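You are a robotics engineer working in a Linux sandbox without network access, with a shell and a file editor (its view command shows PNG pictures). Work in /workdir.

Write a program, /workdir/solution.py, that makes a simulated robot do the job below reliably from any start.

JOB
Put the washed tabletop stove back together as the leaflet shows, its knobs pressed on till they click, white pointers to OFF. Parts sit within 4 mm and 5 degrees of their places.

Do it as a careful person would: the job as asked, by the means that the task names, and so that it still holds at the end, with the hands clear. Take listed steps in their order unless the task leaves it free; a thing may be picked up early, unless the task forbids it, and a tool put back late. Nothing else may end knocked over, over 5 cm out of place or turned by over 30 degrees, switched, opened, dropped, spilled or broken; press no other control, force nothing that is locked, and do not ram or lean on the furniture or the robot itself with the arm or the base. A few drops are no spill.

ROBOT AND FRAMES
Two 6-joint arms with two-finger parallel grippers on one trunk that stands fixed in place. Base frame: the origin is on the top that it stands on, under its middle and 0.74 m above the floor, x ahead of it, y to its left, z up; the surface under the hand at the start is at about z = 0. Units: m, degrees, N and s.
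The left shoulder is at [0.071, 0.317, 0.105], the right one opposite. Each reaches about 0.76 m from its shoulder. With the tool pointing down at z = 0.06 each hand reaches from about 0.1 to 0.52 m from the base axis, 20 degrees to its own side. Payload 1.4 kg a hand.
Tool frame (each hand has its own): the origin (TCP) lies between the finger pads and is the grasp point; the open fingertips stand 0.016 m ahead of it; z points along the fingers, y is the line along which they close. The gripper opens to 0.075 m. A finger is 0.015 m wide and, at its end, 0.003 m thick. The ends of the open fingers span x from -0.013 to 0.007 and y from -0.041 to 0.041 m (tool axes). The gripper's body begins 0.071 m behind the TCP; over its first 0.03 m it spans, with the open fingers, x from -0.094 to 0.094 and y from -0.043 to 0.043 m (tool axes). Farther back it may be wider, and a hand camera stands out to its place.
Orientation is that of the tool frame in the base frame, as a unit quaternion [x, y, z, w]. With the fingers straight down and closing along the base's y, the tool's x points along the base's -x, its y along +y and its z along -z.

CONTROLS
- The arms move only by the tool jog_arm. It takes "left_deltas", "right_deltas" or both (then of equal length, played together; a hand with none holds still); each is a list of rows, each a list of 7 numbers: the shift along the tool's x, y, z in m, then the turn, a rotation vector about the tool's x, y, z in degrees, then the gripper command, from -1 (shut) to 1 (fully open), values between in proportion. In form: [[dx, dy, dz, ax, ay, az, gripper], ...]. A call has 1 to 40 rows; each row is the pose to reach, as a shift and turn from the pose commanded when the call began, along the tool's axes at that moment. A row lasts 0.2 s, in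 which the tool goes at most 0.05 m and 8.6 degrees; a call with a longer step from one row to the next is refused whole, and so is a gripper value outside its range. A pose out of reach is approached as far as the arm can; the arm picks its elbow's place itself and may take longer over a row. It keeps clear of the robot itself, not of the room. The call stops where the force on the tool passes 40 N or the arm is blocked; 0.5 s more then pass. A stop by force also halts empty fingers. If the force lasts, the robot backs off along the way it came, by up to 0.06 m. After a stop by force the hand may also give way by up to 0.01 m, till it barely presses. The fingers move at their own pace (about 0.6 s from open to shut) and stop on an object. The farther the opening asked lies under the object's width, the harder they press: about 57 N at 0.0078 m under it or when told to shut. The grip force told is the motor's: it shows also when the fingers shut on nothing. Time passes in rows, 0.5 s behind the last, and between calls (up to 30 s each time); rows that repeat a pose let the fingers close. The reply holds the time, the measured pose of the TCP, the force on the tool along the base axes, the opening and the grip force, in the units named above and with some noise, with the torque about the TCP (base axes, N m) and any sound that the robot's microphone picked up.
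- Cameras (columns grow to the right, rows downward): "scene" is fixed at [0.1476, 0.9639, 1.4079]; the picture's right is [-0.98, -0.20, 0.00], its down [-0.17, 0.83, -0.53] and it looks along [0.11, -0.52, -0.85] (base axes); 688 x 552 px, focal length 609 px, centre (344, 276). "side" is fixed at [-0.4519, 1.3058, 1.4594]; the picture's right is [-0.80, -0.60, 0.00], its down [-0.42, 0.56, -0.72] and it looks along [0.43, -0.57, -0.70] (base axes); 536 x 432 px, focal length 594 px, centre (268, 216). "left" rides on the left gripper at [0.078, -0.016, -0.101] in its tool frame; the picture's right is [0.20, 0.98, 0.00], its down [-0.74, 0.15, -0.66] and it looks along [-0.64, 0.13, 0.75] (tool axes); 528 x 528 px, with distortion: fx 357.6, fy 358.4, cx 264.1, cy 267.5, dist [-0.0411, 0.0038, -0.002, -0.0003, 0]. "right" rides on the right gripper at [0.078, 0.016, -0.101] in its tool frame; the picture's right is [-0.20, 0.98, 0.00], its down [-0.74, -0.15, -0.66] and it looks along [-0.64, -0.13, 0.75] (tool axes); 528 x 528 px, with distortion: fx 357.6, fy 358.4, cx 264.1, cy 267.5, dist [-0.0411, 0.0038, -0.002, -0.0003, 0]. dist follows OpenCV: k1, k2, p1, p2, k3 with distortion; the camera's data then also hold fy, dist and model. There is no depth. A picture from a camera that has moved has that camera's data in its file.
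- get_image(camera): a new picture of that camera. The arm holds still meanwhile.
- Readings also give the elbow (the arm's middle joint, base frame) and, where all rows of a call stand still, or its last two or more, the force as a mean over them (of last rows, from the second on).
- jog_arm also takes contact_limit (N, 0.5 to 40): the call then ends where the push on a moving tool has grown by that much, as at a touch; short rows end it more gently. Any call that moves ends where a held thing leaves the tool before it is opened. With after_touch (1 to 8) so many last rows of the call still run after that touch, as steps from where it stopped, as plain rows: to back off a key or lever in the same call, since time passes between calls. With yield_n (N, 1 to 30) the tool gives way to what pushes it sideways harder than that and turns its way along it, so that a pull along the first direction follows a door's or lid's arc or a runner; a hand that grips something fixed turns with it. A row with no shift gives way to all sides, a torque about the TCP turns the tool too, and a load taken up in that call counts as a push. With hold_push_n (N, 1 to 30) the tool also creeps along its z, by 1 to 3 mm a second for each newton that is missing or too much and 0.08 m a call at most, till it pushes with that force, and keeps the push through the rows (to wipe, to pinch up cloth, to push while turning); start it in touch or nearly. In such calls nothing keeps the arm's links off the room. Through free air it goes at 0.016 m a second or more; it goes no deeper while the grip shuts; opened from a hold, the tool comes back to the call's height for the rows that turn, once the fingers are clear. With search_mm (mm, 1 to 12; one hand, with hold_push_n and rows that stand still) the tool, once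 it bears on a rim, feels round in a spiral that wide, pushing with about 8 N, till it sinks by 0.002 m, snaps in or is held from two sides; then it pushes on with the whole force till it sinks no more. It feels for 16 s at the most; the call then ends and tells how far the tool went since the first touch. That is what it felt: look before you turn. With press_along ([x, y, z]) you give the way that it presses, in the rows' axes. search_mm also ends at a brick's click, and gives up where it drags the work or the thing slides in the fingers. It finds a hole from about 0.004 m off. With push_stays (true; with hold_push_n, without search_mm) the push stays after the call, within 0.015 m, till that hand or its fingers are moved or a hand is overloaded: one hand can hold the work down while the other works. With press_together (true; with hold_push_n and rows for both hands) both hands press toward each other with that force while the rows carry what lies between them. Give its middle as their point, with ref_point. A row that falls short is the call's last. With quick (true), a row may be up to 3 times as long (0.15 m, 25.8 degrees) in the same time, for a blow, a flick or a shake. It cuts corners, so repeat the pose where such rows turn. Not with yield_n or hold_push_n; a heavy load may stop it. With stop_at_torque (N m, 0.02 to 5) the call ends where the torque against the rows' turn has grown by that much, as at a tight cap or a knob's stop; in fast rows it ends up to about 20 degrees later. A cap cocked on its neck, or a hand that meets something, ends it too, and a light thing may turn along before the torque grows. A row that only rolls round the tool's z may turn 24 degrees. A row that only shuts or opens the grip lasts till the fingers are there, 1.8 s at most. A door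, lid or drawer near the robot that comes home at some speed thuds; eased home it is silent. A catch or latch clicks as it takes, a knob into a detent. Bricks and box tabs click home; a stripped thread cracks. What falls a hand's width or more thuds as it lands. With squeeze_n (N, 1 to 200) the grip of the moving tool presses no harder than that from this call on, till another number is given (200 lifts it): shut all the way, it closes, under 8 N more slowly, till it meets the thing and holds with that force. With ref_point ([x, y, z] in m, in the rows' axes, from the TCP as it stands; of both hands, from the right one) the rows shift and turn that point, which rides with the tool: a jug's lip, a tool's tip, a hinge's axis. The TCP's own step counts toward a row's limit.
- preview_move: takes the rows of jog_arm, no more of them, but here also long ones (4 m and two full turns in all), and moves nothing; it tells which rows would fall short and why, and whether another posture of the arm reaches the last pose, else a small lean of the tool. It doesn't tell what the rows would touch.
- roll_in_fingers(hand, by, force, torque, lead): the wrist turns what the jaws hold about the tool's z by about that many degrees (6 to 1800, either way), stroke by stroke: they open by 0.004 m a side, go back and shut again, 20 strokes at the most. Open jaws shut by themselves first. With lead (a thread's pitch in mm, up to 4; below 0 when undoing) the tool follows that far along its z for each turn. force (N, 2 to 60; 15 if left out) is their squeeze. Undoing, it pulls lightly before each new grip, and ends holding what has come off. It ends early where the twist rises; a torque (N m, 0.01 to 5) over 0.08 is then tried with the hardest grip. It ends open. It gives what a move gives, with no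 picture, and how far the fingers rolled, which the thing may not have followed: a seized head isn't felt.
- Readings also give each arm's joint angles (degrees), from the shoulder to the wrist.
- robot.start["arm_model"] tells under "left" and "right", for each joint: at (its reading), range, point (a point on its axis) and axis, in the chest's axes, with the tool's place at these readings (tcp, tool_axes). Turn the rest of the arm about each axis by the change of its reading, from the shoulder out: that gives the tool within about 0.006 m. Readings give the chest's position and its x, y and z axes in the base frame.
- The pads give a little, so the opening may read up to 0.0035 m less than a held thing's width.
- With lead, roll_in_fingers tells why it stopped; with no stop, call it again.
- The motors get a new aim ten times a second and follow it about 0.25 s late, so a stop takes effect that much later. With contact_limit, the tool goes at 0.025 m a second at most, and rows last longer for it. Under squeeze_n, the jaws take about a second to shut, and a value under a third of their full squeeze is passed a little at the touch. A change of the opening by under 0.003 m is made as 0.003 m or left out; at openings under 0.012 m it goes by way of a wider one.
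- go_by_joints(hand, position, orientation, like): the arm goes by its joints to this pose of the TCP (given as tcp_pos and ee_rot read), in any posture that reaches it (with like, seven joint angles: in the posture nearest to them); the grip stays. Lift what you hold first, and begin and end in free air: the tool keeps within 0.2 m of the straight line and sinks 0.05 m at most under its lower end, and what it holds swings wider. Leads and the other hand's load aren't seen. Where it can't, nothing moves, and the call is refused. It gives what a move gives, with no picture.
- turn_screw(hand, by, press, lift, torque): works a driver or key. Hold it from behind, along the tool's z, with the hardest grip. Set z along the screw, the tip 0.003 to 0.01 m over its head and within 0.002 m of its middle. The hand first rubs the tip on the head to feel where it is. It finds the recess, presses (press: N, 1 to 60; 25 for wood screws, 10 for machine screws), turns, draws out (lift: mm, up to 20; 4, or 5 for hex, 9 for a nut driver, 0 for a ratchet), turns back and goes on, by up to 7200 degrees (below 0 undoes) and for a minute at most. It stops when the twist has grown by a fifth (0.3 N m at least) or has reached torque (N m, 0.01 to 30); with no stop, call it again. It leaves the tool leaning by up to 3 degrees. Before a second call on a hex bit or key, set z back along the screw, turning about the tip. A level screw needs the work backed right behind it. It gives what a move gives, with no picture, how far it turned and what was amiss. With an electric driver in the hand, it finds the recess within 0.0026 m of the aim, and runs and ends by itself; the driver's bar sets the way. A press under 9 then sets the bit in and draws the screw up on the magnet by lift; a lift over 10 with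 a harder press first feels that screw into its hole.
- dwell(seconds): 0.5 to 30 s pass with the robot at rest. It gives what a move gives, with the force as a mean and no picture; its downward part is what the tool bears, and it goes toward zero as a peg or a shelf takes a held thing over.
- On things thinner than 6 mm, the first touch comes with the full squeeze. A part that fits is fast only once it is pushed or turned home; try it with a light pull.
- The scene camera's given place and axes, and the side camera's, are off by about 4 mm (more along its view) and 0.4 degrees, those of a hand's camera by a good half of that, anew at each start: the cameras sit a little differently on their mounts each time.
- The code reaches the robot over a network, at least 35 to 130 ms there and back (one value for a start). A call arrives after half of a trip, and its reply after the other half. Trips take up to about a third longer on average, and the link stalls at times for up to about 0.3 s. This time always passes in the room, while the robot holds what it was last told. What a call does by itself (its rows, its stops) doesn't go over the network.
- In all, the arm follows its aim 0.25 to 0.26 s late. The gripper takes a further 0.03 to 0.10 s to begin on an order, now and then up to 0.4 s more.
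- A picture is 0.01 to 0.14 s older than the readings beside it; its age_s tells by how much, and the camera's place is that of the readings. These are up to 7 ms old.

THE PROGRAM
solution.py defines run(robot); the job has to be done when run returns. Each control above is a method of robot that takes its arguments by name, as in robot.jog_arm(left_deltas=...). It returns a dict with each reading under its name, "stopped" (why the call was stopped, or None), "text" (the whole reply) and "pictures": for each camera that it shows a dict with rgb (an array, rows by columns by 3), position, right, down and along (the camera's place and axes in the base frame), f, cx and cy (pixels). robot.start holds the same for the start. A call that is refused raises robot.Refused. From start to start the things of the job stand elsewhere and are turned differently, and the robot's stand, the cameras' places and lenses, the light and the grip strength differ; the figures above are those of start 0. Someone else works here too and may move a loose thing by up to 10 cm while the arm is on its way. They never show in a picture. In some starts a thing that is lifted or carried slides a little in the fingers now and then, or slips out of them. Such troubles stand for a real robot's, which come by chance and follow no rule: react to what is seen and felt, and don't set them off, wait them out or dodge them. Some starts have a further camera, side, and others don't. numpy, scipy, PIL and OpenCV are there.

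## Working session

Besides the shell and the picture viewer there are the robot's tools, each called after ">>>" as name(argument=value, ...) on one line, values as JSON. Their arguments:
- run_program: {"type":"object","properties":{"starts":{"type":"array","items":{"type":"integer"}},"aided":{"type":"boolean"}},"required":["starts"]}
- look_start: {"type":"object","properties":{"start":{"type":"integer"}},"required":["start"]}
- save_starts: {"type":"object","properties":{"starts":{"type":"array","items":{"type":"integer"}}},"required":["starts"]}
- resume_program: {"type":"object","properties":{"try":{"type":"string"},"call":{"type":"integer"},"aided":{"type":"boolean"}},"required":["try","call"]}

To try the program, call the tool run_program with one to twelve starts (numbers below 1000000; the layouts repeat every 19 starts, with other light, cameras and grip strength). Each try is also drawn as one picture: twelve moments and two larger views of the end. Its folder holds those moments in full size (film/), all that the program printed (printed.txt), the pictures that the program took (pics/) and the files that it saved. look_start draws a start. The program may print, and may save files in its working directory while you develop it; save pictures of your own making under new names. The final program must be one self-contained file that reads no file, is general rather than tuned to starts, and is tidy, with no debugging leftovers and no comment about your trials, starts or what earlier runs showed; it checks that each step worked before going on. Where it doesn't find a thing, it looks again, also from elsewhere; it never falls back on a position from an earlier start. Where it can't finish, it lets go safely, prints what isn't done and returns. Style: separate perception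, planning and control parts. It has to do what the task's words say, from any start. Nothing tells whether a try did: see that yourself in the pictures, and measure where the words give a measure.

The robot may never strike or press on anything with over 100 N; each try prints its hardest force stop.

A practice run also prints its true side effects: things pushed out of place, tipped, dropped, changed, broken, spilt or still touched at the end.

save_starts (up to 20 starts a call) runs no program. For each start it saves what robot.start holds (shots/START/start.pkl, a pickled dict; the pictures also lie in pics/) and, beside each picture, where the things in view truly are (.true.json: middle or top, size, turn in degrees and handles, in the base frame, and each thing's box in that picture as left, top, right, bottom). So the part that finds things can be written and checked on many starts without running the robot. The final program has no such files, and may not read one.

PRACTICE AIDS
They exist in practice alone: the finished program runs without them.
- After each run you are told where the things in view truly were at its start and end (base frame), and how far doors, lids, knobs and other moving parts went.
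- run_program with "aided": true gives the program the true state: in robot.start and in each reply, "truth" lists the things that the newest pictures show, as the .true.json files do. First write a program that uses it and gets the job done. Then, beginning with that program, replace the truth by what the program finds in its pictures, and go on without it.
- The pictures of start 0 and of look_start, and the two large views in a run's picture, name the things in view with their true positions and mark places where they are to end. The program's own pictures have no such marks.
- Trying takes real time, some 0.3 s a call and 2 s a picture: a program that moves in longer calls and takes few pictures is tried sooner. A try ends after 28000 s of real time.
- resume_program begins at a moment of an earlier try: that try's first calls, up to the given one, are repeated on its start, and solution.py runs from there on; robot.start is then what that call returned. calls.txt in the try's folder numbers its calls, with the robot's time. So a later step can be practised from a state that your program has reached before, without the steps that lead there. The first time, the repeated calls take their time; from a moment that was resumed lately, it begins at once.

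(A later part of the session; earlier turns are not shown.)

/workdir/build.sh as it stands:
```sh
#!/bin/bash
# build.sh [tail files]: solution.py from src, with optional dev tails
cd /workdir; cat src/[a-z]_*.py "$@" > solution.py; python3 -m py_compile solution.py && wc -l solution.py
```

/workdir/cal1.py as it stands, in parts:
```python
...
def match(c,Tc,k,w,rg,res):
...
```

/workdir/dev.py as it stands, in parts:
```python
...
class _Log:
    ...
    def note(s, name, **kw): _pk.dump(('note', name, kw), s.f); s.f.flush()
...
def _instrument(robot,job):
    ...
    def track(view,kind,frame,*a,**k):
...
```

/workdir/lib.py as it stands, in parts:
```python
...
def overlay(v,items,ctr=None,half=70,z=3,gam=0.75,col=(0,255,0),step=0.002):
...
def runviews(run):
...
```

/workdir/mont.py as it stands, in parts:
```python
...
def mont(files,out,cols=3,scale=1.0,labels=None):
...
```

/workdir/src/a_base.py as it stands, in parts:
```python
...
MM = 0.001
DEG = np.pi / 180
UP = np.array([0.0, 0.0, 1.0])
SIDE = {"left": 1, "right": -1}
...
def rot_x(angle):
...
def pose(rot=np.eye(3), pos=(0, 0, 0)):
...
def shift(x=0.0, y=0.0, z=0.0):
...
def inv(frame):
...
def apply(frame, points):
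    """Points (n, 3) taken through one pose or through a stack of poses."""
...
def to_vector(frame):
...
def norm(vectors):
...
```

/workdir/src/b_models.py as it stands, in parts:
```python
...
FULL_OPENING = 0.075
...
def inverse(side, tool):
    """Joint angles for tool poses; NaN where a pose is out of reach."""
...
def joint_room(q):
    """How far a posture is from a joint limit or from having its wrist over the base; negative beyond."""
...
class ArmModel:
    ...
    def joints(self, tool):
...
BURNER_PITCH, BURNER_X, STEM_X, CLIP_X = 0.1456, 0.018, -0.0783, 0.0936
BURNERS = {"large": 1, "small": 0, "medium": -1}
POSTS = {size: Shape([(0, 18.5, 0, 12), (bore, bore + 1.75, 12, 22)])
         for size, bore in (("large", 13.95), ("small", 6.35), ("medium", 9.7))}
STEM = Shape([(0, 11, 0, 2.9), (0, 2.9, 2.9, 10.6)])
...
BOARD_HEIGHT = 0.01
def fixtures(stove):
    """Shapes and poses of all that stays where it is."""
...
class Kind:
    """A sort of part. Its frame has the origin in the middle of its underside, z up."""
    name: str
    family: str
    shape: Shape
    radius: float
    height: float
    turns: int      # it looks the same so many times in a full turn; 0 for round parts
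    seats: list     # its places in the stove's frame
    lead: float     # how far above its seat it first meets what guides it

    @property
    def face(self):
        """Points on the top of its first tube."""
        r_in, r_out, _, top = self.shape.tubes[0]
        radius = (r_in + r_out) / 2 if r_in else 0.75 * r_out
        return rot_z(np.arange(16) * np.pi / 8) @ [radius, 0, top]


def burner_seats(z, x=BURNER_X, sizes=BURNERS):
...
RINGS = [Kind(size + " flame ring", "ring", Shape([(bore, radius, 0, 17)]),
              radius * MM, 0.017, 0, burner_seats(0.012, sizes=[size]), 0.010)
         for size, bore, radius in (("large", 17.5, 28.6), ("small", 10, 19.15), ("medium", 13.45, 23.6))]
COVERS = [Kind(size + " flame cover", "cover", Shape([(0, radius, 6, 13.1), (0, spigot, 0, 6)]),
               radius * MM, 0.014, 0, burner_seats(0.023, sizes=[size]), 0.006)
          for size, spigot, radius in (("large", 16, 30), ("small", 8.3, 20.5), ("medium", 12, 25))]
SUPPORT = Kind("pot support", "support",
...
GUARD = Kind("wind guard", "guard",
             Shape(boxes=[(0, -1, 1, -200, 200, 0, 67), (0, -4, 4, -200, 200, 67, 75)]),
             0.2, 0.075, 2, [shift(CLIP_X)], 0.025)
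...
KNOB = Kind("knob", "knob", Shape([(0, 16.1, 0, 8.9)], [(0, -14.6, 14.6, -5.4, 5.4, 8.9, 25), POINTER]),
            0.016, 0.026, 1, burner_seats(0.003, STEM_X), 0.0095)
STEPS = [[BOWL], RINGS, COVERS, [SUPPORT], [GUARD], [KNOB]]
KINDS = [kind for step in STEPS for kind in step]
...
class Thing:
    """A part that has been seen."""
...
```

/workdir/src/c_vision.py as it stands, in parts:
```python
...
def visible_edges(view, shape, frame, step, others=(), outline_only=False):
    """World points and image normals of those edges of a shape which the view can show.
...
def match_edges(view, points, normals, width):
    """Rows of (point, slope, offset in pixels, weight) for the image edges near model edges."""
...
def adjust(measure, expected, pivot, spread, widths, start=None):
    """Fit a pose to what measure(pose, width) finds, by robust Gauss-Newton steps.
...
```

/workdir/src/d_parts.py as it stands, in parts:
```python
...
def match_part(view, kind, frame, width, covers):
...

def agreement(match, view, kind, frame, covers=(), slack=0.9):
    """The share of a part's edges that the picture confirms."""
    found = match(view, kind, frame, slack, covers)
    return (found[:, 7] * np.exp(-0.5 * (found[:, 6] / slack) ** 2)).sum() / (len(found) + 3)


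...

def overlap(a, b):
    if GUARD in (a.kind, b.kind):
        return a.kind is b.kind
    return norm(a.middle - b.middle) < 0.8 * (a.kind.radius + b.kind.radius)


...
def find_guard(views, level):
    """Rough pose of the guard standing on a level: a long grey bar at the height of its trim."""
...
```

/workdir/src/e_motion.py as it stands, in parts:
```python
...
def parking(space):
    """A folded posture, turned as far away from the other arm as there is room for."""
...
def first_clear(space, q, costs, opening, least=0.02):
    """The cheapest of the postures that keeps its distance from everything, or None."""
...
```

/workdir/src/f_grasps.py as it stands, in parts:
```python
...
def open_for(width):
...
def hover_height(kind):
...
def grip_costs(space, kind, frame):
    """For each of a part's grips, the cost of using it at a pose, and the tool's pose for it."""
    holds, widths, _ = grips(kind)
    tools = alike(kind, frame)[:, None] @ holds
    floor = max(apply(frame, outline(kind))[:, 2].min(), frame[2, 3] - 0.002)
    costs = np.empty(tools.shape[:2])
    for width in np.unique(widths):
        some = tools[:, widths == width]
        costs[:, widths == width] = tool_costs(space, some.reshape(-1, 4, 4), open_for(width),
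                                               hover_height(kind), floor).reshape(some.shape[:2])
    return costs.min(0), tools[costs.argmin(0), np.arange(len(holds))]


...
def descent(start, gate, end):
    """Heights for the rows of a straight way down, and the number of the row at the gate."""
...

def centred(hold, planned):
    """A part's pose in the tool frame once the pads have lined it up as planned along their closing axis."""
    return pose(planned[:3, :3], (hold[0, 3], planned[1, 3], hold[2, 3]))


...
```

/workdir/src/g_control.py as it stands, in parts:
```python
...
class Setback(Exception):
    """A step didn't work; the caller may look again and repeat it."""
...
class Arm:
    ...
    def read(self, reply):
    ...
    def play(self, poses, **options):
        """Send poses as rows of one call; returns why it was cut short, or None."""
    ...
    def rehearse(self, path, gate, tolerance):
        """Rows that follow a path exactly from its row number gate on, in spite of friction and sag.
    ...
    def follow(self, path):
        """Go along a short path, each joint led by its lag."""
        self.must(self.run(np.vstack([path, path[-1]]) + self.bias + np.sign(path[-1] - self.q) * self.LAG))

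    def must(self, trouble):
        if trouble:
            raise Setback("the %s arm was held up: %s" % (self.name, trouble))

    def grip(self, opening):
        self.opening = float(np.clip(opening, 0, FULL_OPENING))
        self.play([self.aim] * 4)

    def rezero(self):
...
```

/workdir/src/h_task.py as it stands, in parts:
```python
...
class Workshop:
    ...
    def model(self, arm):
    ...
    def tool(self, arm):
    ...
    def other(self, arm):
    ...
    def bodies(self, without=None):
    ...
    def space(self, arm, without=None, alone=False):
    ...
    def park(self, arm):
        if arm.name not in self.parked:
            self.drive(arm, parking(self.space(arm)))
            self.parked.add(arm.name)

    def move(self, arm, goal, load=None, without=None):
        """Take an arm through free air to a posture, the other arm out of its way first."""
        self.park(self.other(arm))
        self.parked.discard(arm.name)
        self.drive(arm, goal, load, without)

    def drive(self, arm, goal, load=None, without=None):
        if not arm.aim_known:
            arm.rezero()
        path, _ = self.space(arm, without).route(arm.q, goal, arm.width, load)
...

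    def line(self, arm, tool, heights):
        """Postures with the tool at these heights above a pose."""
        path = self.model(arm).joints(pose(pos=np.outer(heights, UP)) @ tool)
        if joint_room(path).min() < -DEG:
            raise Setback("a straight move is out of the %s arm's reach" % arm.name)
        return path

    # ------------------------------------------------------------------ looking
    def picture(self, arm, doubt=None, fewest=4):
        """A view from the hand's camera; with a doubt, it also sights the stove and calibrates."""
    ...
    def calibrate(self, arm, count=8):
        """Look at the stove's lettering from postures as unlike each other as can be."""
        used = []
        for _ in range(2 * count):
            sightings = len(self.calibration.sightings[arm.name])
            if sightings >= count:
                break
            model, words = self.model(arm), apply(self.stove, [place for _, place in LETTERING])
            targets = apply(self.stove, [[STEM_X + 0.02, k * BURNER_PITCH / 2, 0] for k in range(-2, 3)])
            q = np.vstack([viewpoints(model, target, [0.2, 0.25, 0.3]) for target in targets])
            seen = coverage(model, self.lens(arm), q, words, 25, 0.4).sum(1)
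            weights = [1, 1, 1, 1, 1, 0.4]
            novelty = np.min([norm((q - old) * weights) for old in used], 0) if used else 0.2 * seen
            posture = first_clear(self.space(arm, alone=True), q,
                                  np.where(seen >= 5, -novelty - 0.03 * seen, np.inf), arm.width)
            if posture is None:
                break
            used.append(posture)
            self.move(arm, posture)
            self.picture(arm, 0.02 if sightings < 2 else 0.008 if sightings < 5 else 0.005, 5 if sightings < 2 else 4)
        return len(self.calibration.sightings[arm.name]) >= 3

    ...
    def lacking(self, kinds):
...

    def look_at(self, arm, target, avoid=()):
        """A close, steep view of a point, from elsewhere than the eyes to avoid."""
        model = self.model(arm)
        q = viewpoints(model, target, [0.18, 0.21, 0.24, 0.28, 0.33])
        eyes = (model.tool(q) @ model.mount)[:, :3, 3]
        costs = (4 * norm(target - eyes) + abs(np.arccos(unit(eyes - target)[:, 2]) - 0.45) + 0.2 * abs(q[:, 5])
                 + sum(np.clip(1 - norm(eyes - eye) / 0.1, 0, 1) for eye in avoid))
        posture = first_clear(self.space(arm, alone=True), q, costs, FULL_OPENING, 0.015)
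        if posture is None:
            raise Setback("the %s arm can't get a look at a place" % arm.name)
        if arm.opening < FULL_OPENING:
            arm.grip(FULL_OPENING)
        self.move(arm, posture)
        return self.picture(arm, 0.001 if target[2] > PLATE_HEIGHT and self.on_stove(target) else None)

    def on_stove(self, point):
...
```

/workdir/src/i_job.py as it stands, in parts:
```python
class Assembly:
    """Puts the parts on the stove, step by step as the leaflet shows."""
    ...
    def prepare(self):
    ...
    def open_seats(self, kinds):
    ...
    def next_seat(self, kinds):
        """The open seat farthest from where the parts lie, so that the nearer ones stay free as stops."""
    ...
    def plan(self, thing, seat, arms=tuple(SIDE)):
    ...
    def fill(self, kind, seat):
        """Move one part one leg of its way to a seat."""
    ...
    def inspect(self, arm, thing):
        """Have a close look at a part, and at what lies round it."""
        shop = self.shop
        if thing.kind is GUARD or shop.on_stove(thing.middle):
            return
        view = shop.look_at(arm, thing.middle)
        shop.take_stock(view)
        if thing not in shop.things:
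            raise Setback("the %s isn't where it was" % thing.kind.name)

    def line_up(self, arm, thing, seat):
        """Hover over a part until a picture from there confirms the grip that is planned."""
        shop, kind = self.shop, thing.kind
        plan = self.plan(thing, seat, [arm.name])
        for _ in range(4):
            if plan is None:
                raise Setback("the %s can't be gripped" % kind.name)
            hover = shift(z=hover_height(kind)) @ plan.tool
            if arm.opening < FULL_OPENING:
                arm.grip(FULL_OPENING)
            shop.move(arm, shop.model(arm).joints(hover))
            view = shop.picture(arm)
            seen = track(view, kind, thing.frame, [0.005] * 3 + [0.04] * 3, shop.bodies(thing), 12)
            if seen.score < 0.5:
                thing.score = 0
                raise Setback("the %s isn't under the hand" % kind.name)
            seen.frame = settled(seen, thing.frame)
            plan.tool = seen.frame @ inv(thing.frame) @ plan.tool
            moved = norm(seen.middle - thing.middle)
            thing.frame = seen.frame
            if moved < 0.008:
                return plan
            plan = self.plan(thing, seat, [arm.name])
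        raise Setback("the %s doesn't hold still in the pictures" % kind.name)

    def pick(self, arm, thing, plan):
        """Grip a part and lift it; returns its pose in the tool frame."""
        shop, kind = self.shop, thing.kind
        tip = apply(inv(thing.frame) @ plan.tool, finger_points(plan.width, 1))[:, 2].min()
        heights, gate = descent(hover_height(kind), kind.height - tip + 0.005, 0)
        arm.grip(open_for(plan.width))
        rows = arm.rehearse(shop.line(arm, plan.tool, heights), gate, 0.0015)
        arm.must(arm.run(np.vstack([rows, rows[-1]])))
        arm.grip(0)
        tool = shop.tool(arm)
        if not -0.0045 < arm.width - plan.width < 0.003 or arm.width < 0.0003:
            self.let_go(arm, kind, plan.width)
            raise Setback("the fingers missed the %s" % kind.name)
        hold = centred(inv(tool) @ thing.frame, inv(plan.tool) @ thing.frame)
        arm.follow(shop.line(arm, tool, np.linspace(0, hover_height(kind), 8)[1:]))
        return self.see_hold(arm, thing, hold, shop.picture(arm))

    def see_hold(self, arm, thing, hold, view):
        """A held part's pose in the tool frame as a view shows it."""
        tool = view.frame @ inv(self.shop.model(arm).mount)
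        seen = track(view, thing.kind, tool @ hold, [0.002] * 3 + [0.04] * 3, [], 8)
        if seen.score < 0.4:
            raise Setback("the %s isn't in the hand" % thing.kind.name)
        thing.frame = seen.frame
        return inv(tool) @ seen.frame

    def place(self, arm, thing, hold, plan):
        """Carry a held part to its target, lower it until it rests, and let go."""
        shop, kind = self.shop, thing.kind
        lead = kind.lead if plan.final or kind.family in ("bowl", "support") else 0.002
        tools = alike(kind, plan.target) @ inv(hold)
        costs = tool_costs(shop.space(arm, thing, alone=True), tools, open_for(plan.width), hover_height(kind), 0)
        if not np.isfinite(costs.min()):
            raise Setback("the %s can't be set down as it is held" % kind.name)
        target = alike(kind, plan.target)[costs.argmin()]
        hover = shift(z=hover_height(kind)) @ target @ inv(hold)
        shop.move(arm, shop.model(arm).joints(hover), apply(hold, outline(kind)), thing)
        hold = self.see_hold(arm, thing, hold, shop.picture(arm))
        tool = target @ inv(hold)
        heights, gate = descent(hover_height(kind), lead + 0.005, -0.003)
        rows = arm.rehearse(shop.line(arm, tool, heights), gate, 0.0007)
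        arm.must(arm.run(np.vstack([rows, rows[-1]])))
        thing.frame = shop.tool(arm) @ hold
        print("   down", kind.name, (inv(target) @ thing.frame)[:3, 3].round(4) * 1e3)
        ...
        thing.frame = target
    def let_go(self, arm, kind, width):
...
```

```bash
cd /workdir; export OMP_NUM_THREADS=1; python3 - <<'E'
import re
def sub(f,a,b,n=1):
    s=open(f).read(); assert s.count(a)>=1,(f,a); open(f,'w').write(s.replace(a,b) if n==0 else s.replace(a,b,n))
B='src/b_models.py'
sub(B,"""    lead: float     # how far above its seat it first meets what guides it
""","""    lead: float     # how far above its seat it first meets what guides it
    guide: tuple = None     # the shape that it goes onto, and that shape's pose from the seat
""")
sub(B,"burner_seats(0.012, sizes=[size]), 0.010)","burner_seats(0.012, sizes=[size]), 0.010, (POSTS[size], shift(z=-0.012)))")
sub(B,"""burner_seats(0.023, sizes=[size]), 0.006)
          for size, spigot, radius in (("large", 16, 30), ("small", 8.3, 20.5), ("medium", 12, 25))]""",
"""burner_seats(0.023, sizes=[size]), 0.006, (ring.shape, shift(z=-0.011)))
          for ring, size, spigot, radius in zip(RINGS, BURNERS, (16, 8.3, 12), (30, 20.5, 25))]""")
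sub(B,"burner_seats(0.003, STEM_X), 0.0095)","burner_seats(0.003, STEM_X), 0.0095, (STEM, shift(z=-0.003)))")
D='src/d_parts.py'
sub(D,"def overlap(a, b):",'''def sight_seat(view, kind, seat, covers):
    """A seat's pose as a view shows what the part goes onto there; None if that isn't there."""
    shape, place = kind.guide
    middle = (seat @ place)[:3, 3]
    covers = [body for body in covers if body[0] is not shape or norm(body[1][:3, 3] - middle) > 0.02]

    def measure(frame, width):
        return match_edges(view, *visible_edges(view, shape, frame @ place, 0.0015, covers), width)

    seen, _ = adjust(measure, seat, seat, [0.002, 0.002, 0.0008] + [0.002] * 3, (5, 3, 2, 1.2, 1, 1))
    return seen if confirmed(measure(seen, 1.1), 1.1) > 0.35 else None


def track_guard(views, frame, spread, covers):
    """The guard near an expected pose, from several views at once."""
    def measure(trial, width):
        return np.vstack([match_part(view, GUARD, trial, width, covers) for view in views])

    pivot = frame @ shift(z=GUARD.height)
    fits = [adjust(measure, frame, pivot, spread, widths)[0]
            for widths in ((12, 8, 5, 3, 2, 1.2, 1, 1), (5, 3, 2, 1.2, 1, 1))]
    return max((Thing(GUARD, trial, confirmed(measure(trial, 1.1), 1.1)) for trial in fits),
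               key=lambda thing: thing.score)


def overlap(a, b):''')
sub(D,'''def agreement(match, view, kind, frame, covers=(), slack=0.9):
    """The share of a part's edges that the picture confirms."""
    found = match(view, kind, frame, slack, covers)
    return (found[:, 7] * np.exp(-0.5 * (found[:, 6] / slack) ** 2)).sum() / (len(found) + 3)
''','''def confirmed(found, slack):
    """The share of the measured edges that lie where they should."""
    return (found[:, 7] * np.exp(-0.5 * (found[:, 6] / slack) ** 2)).sum() / (len(found) + 3)


def agreement(match, view, kind, frame, covers=(), slack=0.9):
    return confirmed(match(view, kind, frame, slack, covers), slack)
''')
F='src/f_grasps.py'
sub(F,"def centred(hold, planned):",'''def threading(seat, first):
    """Poses that work the guard into its clips: the end on the side first (1 or -1) goes ahead.

    Each end is swept across its slot while it bears on the clip. Returns the poses and the gate's number.
    """
    marks = np.array([  # rows, and in mm: across, towards the first end, heights of the first and second end
        [0, 0, -4, 51, 65], [7, 0, -4, 30, 44], [3, 0, -4, 22, 36], [4, 2.5, -4, 20, 34], [5, -3, -4, 18, 32],
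        [4, 0, -4, 15, 31], [5, 0, 2, 13, 29], [3, 0, 2, 11, 22], [4, 2, 2, 10, 20], [5, -2, 2, 9, 18],
        [3, 0, 2, 8, 15], [7, 0, 0, -3, -3]])
    rows = np.cumsum(marks[:, 0])
    x, y, low, high = (np.interp(np.arange(rows[-1] + 1), rows, column) * MM for column in marks.T[1:])
    first = first * np.sign(seat[1, 1])
    return seat @ pose(rot_x(first * (low - high) / 0.4), np.c_[x, first * y, (low + high) / 2]), rows[1]


def centred(hold, planned):''')
G='src/g_control.py'
sub(G,'''        """Go along a short path, each joint led by its lag."""
        self.must(self.run(np.vstack([path, path[-1]]) + self.bias + np.sign(path[-1] - self.q) * self.LAG))
''','''        """Go along a short path, each joint led by its lag."""
        lead = np.sign(np.gradient(path, axis=0)) * self.LAG
        self.must(self.run((path + lead + self.bias)[np.r_[:len(path), -1]]))

    def press(self, down, force, search):
        """Push along a direction in the tool frame, feeling round for a way in; returns whether it clicked."""
        self.play([self.aim] * 6, hold_push_n=force, search_mm=search / MM, press_along=list(down))
        print("   PRESS", self.reply["text"][:500].replace("\\n", " | "), [k for k in self.reply if not k.startswith(("left", "right"))])
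        return "click" in self.reply["text"]
''')
H='src/h_task.py'
sub(H,'''    def line(self, arm, tool, heights):
        """Postures with the tool at these heights above a pose."""
        path = self.model(arm).joints(pose(pos=np.outer(heights, UP)) @ tool)
        if joint_room(path).min() < -DEG:
            raise Setback("a straight move is out of the %s arm's reach" % arm.name)
        return path
''','''    def postures(self, arm, tools):
        path = self.model(arm).joints(tools)
        if joint_room(path).min() < -DEG:
            raise Setback("a move is out of the %s arm's reach" % arm.name)
        return path

    def line(self, arm, tool, heights):
        """Postures with the tool at these heights above a pose."""
        return self.postures(arm, pose(pos=np.outer(heights, UP)) @ tool)
''')
sub(H,'''    def look_at(self, arm, target, avoid=()):
        """A close, steep view of a point, from elsewhere than the eyes to avoid."""''','''    def look_at(self, arm, target, avoid=(), alone=True):
        """A close, steep view of a point, from elsewhere than the eyes to avoid.

        If the arm isn't alone, the other one stays where it is.
        """''')
sub(H,"first_clear(self.space(arm, alone=True), q, costs, FULL_OPENING, 0.015)","first_clear(self.space(arm, alone=alone), q, costs, FULL_OPENING, 0.015)")
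sub(H,'''        self.move(arm, posture)
        return self.picture(arm, 0.001''','''        (self.move if alone else self.drive)(arm, posture)
        return self.picture(arm, 0.001''')
sub(H,'''            self.drive(arm, parking(self.space(arm)))
''','''            self.drive(arm, parking(self.space(arm)))
''')
sub(H,'''        self.parked.discard(arm.name)
        self.drive(arm, goal, load, without)

    def drive(self, arm, goal, load=None, without=None):
''','''        self.drive(arm, goal, load, without)

    def drive(self, arm, goal, load=None, without=None):
        self.parked.discard(arm.name)
''')
I='src/i_job.py'
sub(I,'''        if thing.kind is GUARD or shop.on_stove(thing.middle):
            return
''','''        if shop.on_stove(thing.middle):
            return
        if thing.kind is GUARD:
            views = [shop.look_at(arm, apply(thing.frame, [0, y, GUARD.height])) for y in (-0.17, 0.17)]
            frame = find_guard(views, BOARD_HEIGHT)
            seen = track_guard(views, frame, [0.003, 0.005, 0.002, 0.005, 0.03, 0.02], fixtures(shop.stove))
            print("   guard", thing.frame[:3, 3] * 1e3, frame[:3, 3] * 1e3, seen.frame[:3, 3] * 1e3, to_vector(inv(frame) @ seen.frame)[3:] / DEG, seen.score)
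            thing.frame = seen.frame
            return
''')
sub(I,'''            seen = track(view, kind, thing.frame, [0.005] * 3 + [0.04] * 3, shop.bodies(thing), 12)
            if seen.score < 0.5:''','''            spread = [0.005, 0.001, 0.002, 0.003, 0.03, 0.02] if kind is GUARD else [0.005] * 3 + [0.04] * 3
            seen = track(view, kind, thing.frame, spread, shop.bodies(thing), 12)
            print("   under", round(seen.score, 2), to_vector(inv(thing.frame) @ seen.frame) * ([1e3] * 3 + [57.3] * 3))
            if seen.score < (0.3 if kind is GUARD else 0.5):''')
sub(I,'''        seen = track(view, thing.kind, tool @ hold, [0.002] * 3 + [0.04] * 3, [], 8)
        if seen.score < 0.4:''','''        spread = [0.001, 0.001, 0.001, 0.01, 0.01, 0.01] if thing.kind is GUARD else [0.002] * 3 + [0.04] * 3
        seen = track(view, thing.kind, tool @ hold, spread, [], 8)
        print("   hold", round(seen.score, 2), to_vector(inv(tool @ hold) @ seen.frame) * ([1e3] * 3 + [57.3] * 3))
        if seen.score < (0.25 if thing.kind is GUARD else 0.4):''')
s=open(I).read()
a=s.index("        hold = self.see_hold(arm, thing, hold, shop.picture(arm))\n        tool = target"); b=s.index("        self.let_go(arm, kind, plan.width)\n        thing.frame = target")
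s=s[:a]+'''        view = shop.picture(arm)
        hold = self.see_hold(arm, thing, hold, view)
        if kind is GUARD:
            helper = shop.other(arm)
            clip = apply(shop.stove, [CLIP_X - 0.02, 0.17 * helper.side, 0.04])
            second = shop.look_at(helper, clip, alone=False)
            seen = track_guard([view, second], thing.frame, [0.002, 0.005, 0.003, 0.03, 0.01, 0.01], shop.bodies(thing))
            print("   both", round(seen.score, 2), to_vector(inv(thing.frame) @ seen.frame) * ([1e3] * 3 + [57.3] * 3))
            hold = inv(shop.tool(arm)) @ seen.frame
            poses, gate = threading(target, helper.side)
            path = shop.postures(arm, poses @ inv(hold))
            rows = arm.rehearse(path[:gate + 4], gate, 0.0007)
            arm.must(arm.run(rows[:gate + 2]))
            shop.picture(helper)
            arm.follow(path[gate:])
            shop.picture(helper)
        else:
            if plan.final and kind.guide:
                seen = sight_seat(view, kind, target, shop.bodies())
                print("   seat", None if seen is None else (seen - target)[:3, 3] * 1e3)
                target = target if seen is None else seen
            heights, gate = descent(hover_height(kind), lead + 0.005, -0.003)
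            rows = arm.rehearse(shop.line(arm, target @ inv(hold), heights), gate, 0.0007)
            arm.must(arm.run(np.vstack([rows, rows[-1]])))
        off = (inv(target) @ shop.tool(arm) @ hold)[:3, 3]
        print("   down", kind.name, off * 1e3)
        if plan.final and kind is not GUARD and (kind is KNOB or off[2] > 0.003):
            arm.press(-shop.tool(arm)[2, :3], 20 if kind is KNOB else 6, 0.004)
            print("   then", (inv(target) @ shop.tool(arm) @ hold)[:3, 3] * 1e3)
'''+s[b:]
s=s.replace("np.linspace(0, hover_height(kind), 8)[1:]","np.linspace(0, hover_height(kind), 8)")
open(I,'w').write(s)
E
cat > tail3.py <<'E'
def run(robot):
    robot=_Log(robot); t0=_tm.process_time(); job=Assembly(robot); w=job.shop; np.set_printoptions(precision=1,suppress=True,linewidth=150)
    _instrument(robot,job)
    try:
        job.prepare(); print('lacking',[k.name for k in w.lacking(KINDS)],len(w.things),'call',robot.n)
        for step in STEPS[4:]:
            for _ in range(6):
                if not job.open_seats(step): break
                try: job.fill(*job.next_seat(step))
                except Setback as e:
                    print('SETBACK',robot.n,e)
                    if any(a.opening==0 for a in w.arms.values()): raise
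    except Exception: _tb.print_exc(file=_sys.stdout,limit=-3)
    print('cpu',round(_tm.process_time()-t0),'calls',robot.n,'clock',robot.clock)
E
./build.sh dev.py tail3.py
```

```text
1970 solution.py
```

>>> run_program(starts=[56,28], aided=true)

```text
start 56: the program ran to its end; ended at 186 s after 80 calls; force stops 0; side effects: stove guard is still touched; picture: runs/011_start56/film.png
truly, at the start (base frame, m): green tabletop stove middle [0.327, 0.0, 0.04], turned -88.0 degrees; drip bowl middle [0.485, -0.381, 0.017], turned -141.0 degrees; large flame ring middle [0.465, 0.375, 0.019], turned -90.0 degrees; large flame cover middle [0.268, -0.393, 0.017], turned 55.0 degrees; pot support middle [0.34, 0.5, 0.033], turned -90.0 degrees; drip bowl middle [0.496, -0.568, 0.017], turned -161.0 degrees; small flame ring middle [0.558, 0.306, 0.019], turned -104.0 degrees; small flame cover middle [0.34, -0.594, 0.017], turned 74.0 degrees; pot support middle [0.349, 0.352, 0.033], turned 175.0 degrees; drip bowl middle [0.206, -0.6, 0.017], turned -31.0 degrees; medium flame ring middle [0.465, 0.298, 0.019], turned -90.0 degrees; medium flame cover middle [0.342, -0.487, 0.017], turned 67.0 degrees; pot support middle [0.551, 0.525, 0.033], turned 152.0 degrees; wind guard middle [0.34, -0.29, 0.048], turned 4.0 degrees; red stove knob middle [0.175, 0.537, 0.018], turned -150.0 degrees; red stove knob middle [0.178, 0.437, 0.019], turned 105.0 degrees
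truly, at the end (base frame, m): green tabletop stove middle [0.327, 0.0, 0.04], turned -88.0 degrees; drip bowl middle [0.485, -0.381, 0.017], turned -141.0 degrees; large flame ring middle [0.465, 0.375, 0.019], turned -90.0 degrees; large flame cover middle [0.268, -0.393, 0.017], turned 55.0 degrees; pot support middle [0.34, 0.5, 0.033], turned -90.0 degrees; drip bowl middle [0.496, -0.568, 0.017], turned -161.0 degrees; small flame ring middle [0.558, 0.306, 0.019], turned -104.0 degrees; small flame cover middle [0.34, -0.594, 0.017], turned 74.0 degrees; pot support middle [0.349, 0.352, 0.033], turned 175.0 degrees; drip bowl middle [0.206, -0.6, 0.017], turned -31.0 degrees; medium flame ring middle [0.465, 0.298, 0.019], turned -90.0 degrees; medium flame cover middle [0.342, -0.487, 0.017], turned 67.0 degrees; pot support middle [0.551, 0.525, 0.033], turned 152.0 degrees; wind guard middle [0.412, -0.022, 0.137], turned 91.0 degrees; red stove knob middle [0.175, 0.537, 0.018], turned -150.0 degrees; red stove knob middle [0.178, 0.437, 0.019], turned 105.0 degrees
lacking [] 16 call 62
   guard [ 386. -286.   10.] [ 356. -288.   10.] [ 357.9 -291.3   11.9] [-0.1  1.7 -0.8] 0.6513847529904914
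   under 0.61 [ 1.9 -0.  -0.3 -0.  -0.3  0.5]
   hold 0.86 [ 1.1 -0.3 -1.  -0.4 -0.6  0.1]
   hold 0.95 [-0.9 -0.1 -0.8 -0.2  0.5  0.2]
   both 0.66 [-0.2 -0.6 -1.2 -0.4 -0.2  0. ]
SETBACK 80 a move is out of the right arm's reach
Traceback (most recent call last):
  File "solution.py", line 1795, in fill
    self.place(arm, thing, hold, plan)
    ~~~~~~~~~~^^^^^^^^^^^^^^^^^^^^^^^^
  File "solution.py", line 1891, in place
    path = shop.postures(arm, poses @ inv(hold))
  File "solution.py", line 1589, in postures
    raise Setback("a move is out of the %s arm's reach" % arm.name)
<run_path>.Setback: a move is out of the right arm's reach
cpu 24 calls 80 clock 185.5

start 28: the program ran to its end; ended at 231 s after 88 calls; force stops 0; side effects: stove guard is still touched; picture: runs/011_start28/film.png
truly, at the start (base frame, m): green tabletop stove middle [0.27, 0.05, 0.04], turned -90.0 degrees; drip bowl middle [0.486, -0.31, 0.017], turned 140.0 degrees; large flame ring middle [0.491, 0.318, 0.019], turned 29.0 degrees; large flame cover middle [0.336, -0.291, 0.017], turned -116.0 degrees; pot support middle [0.237, 0.584, 0.033], turned 135.0 degrees; drip bowl middle [0.407, -0.542, 0.016], turned -143.0 degrees; small flame ring middle [0.531, 0.415, 0.015], turned 89.0 degrees; small flame cover middle [0.243, -0.355, 0.017], turned -89.0 degrees; pot support middle [0.274, 0.357, 0.033], turned 87.0 degrees; drip bowl middle [0.218, -0.476, 0.017], turned -149.0 degrees; medium flame ring middle [0.397, 0.436, 0.019], turned -55.0 degrees; medium flame cover middle [0.212, -0.285, 0.017], turned -89.0 degrees; pot support middle [0.485, 0.601, 0.031], turned -16.0 degrees; wind guard middle [0.346, -0.219, 0.048], turned 1.0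 degrees; red stove knob middle [0.113, 0.519, 0.013], turned -83.0 degrees; red stove knob middle [0.115, 0.444, 0.013], turned -65.0 degrees
truly, at the end (base frame, m): green tabletop stove middle [0.27, 0.05, 0.04], turned -90.0 degrees; drip bowl middle [0.486, -0.31, 0.017], turned 140.0 degrees; large flame ring middle [0.491, 0.318, 0.019], turned 29.0 degrees; large flame cover middle [0.336, -0.291, 0.017], turned -116.0 degrees; pot support middle [0.237, 0.584, 0.033], turned 135.0 degrees; drip bowl middle [0.407, -0.542, 0.016], turned -143.0 degrees; small flame ring middle [0.531, 0.415, 0.015], turned 89.0 degrees; small flame cover middle [0.243, -0.355, 0.017], turned -89.0 degrees; pot support middle [0.274, 0.357, 0.033], turned 87.0 degrees; drip bowl middle [0.218, -0.476, 0.017], turned -149.0 degrees; medium flame ring middle [0.397, 0.436, 0.019], turned -55.0 degrees; medium flame cover middle [0.212, -0.285, 0.017], turned -89.0 degrees; pot support middle [0.485, 0.601, 0.031], turned -16.0 degrees; wind guard middle [0.355, 0.043, 0.142], turned 90.0 degrees; red stove knob middle [0.113, 0.519, 0.013], turned -83.0 degrees; red stove knob middle [0.115, 0.444, 0.013], turned -65.0 degrees
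lacking [] 16 call 70
   guard [ 358. -220.   10.] [ 348. -222.   10.] [ 347.4 -220.1    9.3] [ 0.1 -1.2 -0.6] 0.6641286520933415
   under 0.76 [-0.7 -0.  -0.7  0.  -0.8 -0.6]
   hold 0.95 [ 0.4  0.   0.1  0.1 -0.4  0.3]
   hold 0.94 [-0.1  0.1  0.2  0.1  0.1 -0. ]
   both 0.71 [-0.1  1.4 -1.  -0.5 -0.1  0.1]
Traceback (most recent call last):
  File "solution.py", line 1965, in run
    try: job.fill(*job.next_seat(step))
         ~~~~~~~~^^^^^^^^^^^^^^^^^^^^^^
  File "solution.py", line 1795, in fill
    self.place(arm, thing, hold, plan)
    ~~~~~~~~~~^^^^^^^^^^^^^^^^^^^^^^^^
  File "solution.py", line 1892, in place
    rows = arm.rehearse(path[:gate + 4], gate, 0.0007)
                        ~~~~^^^^^^^^^^^
TypeError: slice indices must be integers or None or have an __index__ method
cpu 36 calls 88 clock 230.6
```

```bash
cd /workdir; export OMP_NUM_THREADS=1; cat > t.py <<'E'
from lib import *
ims=[]
for run in('011_start56','011_start28'):
  L,V=runviews(run)
  V=[v for v in V if v.tag not in('calibrate','sweep')]
  for v in V:
    g=[f for a,f,s in v.note['things'] if a=='wind guard'][0]
    print(v.n,v.tag,v.arm,v.eye, np.array(inverse(SIDE[v.arm],v.note['tool']))/DEG)
    if v.tag!='pick': ims.append(overlay(v,[(GUARD.shape,g)] if v.tag=='look_at' else [],z=0.75,step=0.006))
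mont(ims,'v/a.png',5)
E
python3 t.py
```

```text
65 look_at right [ 0.46 -0.39  0.2 ] [ -5.2   43.4   38.58  80.42 -29.22 -57.16]
67 look_at right [ 0.13 -0.29  0.25] [ -1.68 -21.73 113.7   78.25  -0.71  -2.14]
69 line_up right [ 0.23 -0.28  0.19] [  2.82 -13.58 115.4   47.94   0.84  -1.61]
76 pick right [ 0.23 -0.28  0.19] [  2.43 -13.03 116.56  48.91  -0.34  -1.87]
78 place right [ 0.4  -0.12  0.23] [ 35.54  39.43  39.44  85.05 -23.09 -52.17]
80 look_at left [0.26 0.26 0.25] [-16.17  -0.93  91.94  65.63   9.29  20.02]
73 look_at right [ 0.35 -0.29  0.23] [  3.77  10.15  82.09  56.45 -12.81 -19.92]
75 look_at right [ 0.11 -0.26  0.24] [ 28.   -24.08 115.06  78.47  -0.86  -2.64]
77 line_up right [ 0.23 -0.21  0.2 ] [ 16.44  -7.84 110.28  54.95   4.63  14.17]
84 pick right [ 0.23 -0.21  0.2 ] [ 15.54  -6.87 110.43  55.38   4.13  14.86]
86 place right [ 0.34 -0.07  0.24] [ 46.6   38.25  40.14  84.64 -15.49 -39.99]
88 look_at left [0.21 0.3  0.19] [ -4.32 -27.6  122.53  47.22  18.67  22.23]
```

View /workdir/v/a.png

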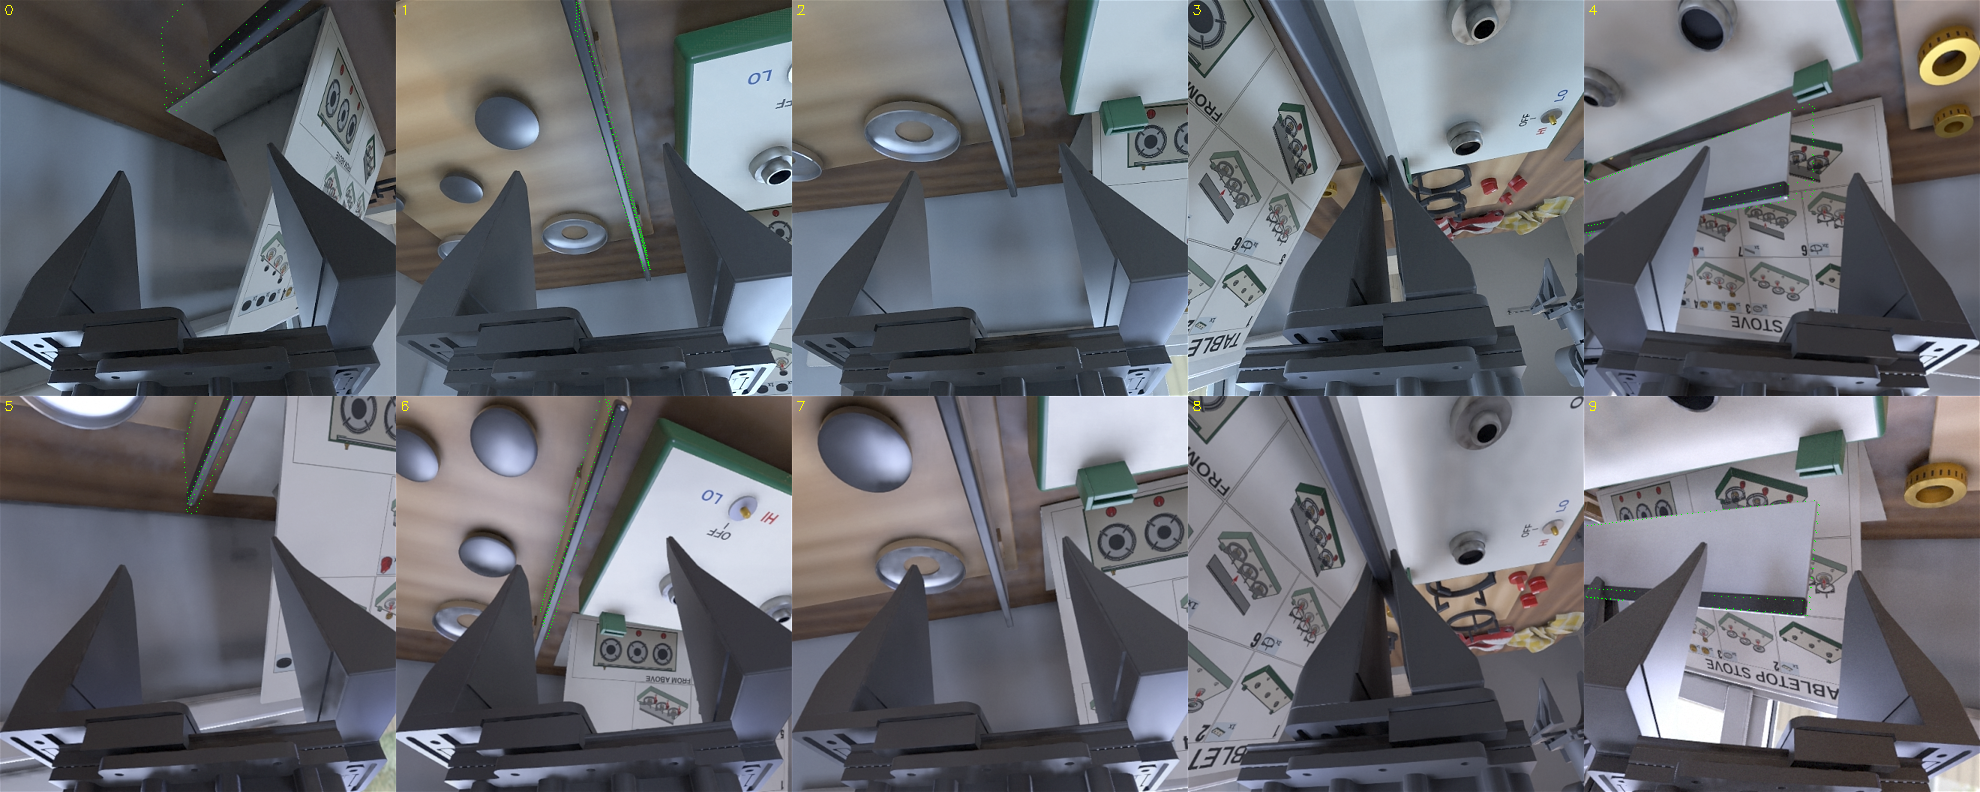

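```bash
cd /workdir; export OMP_NUM_THREADS=1; cat > ed.py <<'E'
def sub(f,a,b,n=1):
    f=[x for x in __import__('glob').glob('/workdir/src/%s_*.py'%f)][0] if len(f)==1 else f
    s=open(f).read(); assert s.count(a)>=1,(f,a); open(f,'w').write(s.replace(a,b) if n==0 else s.replace(a,b,n))
def cut(f,a,b,new):
    f=[x for x in __import__('glob').glob('/workdir/src/%s_*.py'%f)][0] if len(f)==1 else f
    s=open(f).read(); i=s.index(a); j=s.index(b,i+1) if b else len(s); open(f,'w').write(s[:i]+new+s[j:])
E
python3 - <<'E'
from ed import *
cut('d','def track_guard','def overlap','''def track_guard(views, frame, spread, covers, slide=0.0):
    """The guard near an expected pose, or up to slide along its length, from several views at once."""
    def measure(trial, width):
        return np.vstack([match_part(view, GUARD, trial, width, covers) for view in views])

    def fitted(expected, *searches):
        fits = [adjust(measure, expected, expected @ shift(z=GUARD.height), spread, widths)[0] for widths in searches]
        return max(fits, key=lambda trial: confirmed(measure(trial, 1.1), 1.1))

    def support(trial):
        found = measure(trial, 1.5)
        return (confirmed(found, 1.5) - 0.35) * (len(found) + 3)

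    seen = fitted(frame, (12, 8, 5, 3, 2, 1.2, 1), (5, 3, 2, 1.2, 1))
    if slide:
        seen = max((seen @ shift(y=y) for y in np.arange(-slide, slide, 0.002)), key=support)
        seen = fitted(seen, (2, 1.2, 1, 1))
    return Thing(GUARD, seen, confirmed(measure(seen, 1.1), 1.1))


''')
sub('f','[0, 0, -4, 51, 65], [7, 0, -4, 30, 44]','[0, 0, -4, 52, 56], [7, 0, -4, 30, 44]')
sub('f','rows = np.cumsum(marks[:, 0])','rows = np.cumsum(marks[:, 0]).astype(int)')
sub('f','''    costs = np.empty(tools.shape[:2])
''','''    hover = hover_height(kind) + (0.02 if kind is GUARD else 0)
    costs = np.empty(tools.shape[:2])
''')
sub('f','''open_for(width),
                                               hover_height(kind), floor).reshape(some.shape[:2])''','''open_for(width),
                                               hover, floor).reshape(some.shape[:2])''')
sub('i','for y in (-0.17, 0.17)]','for y in (-0.2, 0.2)]')
sub('i','0.005, 0.03, 0.02], fixtures(shop.stove))','0.005, 0.03, 0.02], fixtures(shop.stove), 0.06)')
sub('i','0.03, 0.01, 0.01], shop.bodies(thing))','0.03, 0.01, 0.01], shop.bodies(thing), 0.05)')
E
cat > t.py <<'E'
from lib import *
for run in('011_start56','011_start28'):
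  L,V=runviews(run)
  V=[v for v in V if v.tag not in('calibrate','sweep')]; S=V[-1].note['stove']
  t0=time.time(); f=find_guard(V[:2],0.01); g=track_guard(V[:2],f,[0.003, 0.005, 0.002, 0.005, 0.03, 0.02],fixtures(S),0.06); print(g.frame[:3,3]*1e3,g.score,time.time()-t0)
  f=[f for a,f,s in V[-1].note['things'] if a=='wind guard'][0]
  g=track_guard(V[-2:],f,[0.002, 0.005, 0.003, 0.03, 0.01, 0.01],fixtures(S),0.05); print(f[:3,3]*1e3,g.frame[:3,3]*1e3,g.score)
E
python3 t.py; ./build.sh dev.py tail3.py
```

```text
[ 336.83 -294.35   12.06] 0.704151380791483 2.2955901622772217
[409.93  -4.33  99.71] [410.57 -22.82  98.83] 0.7725370963298602
[ 345.17 -220.21    9.74] 0.6742706177327764 2.301244020462036
[356.79  40.94 104.44] [356.83  39.45 103.48] 0.7134009498981261
1979 solution.py
```

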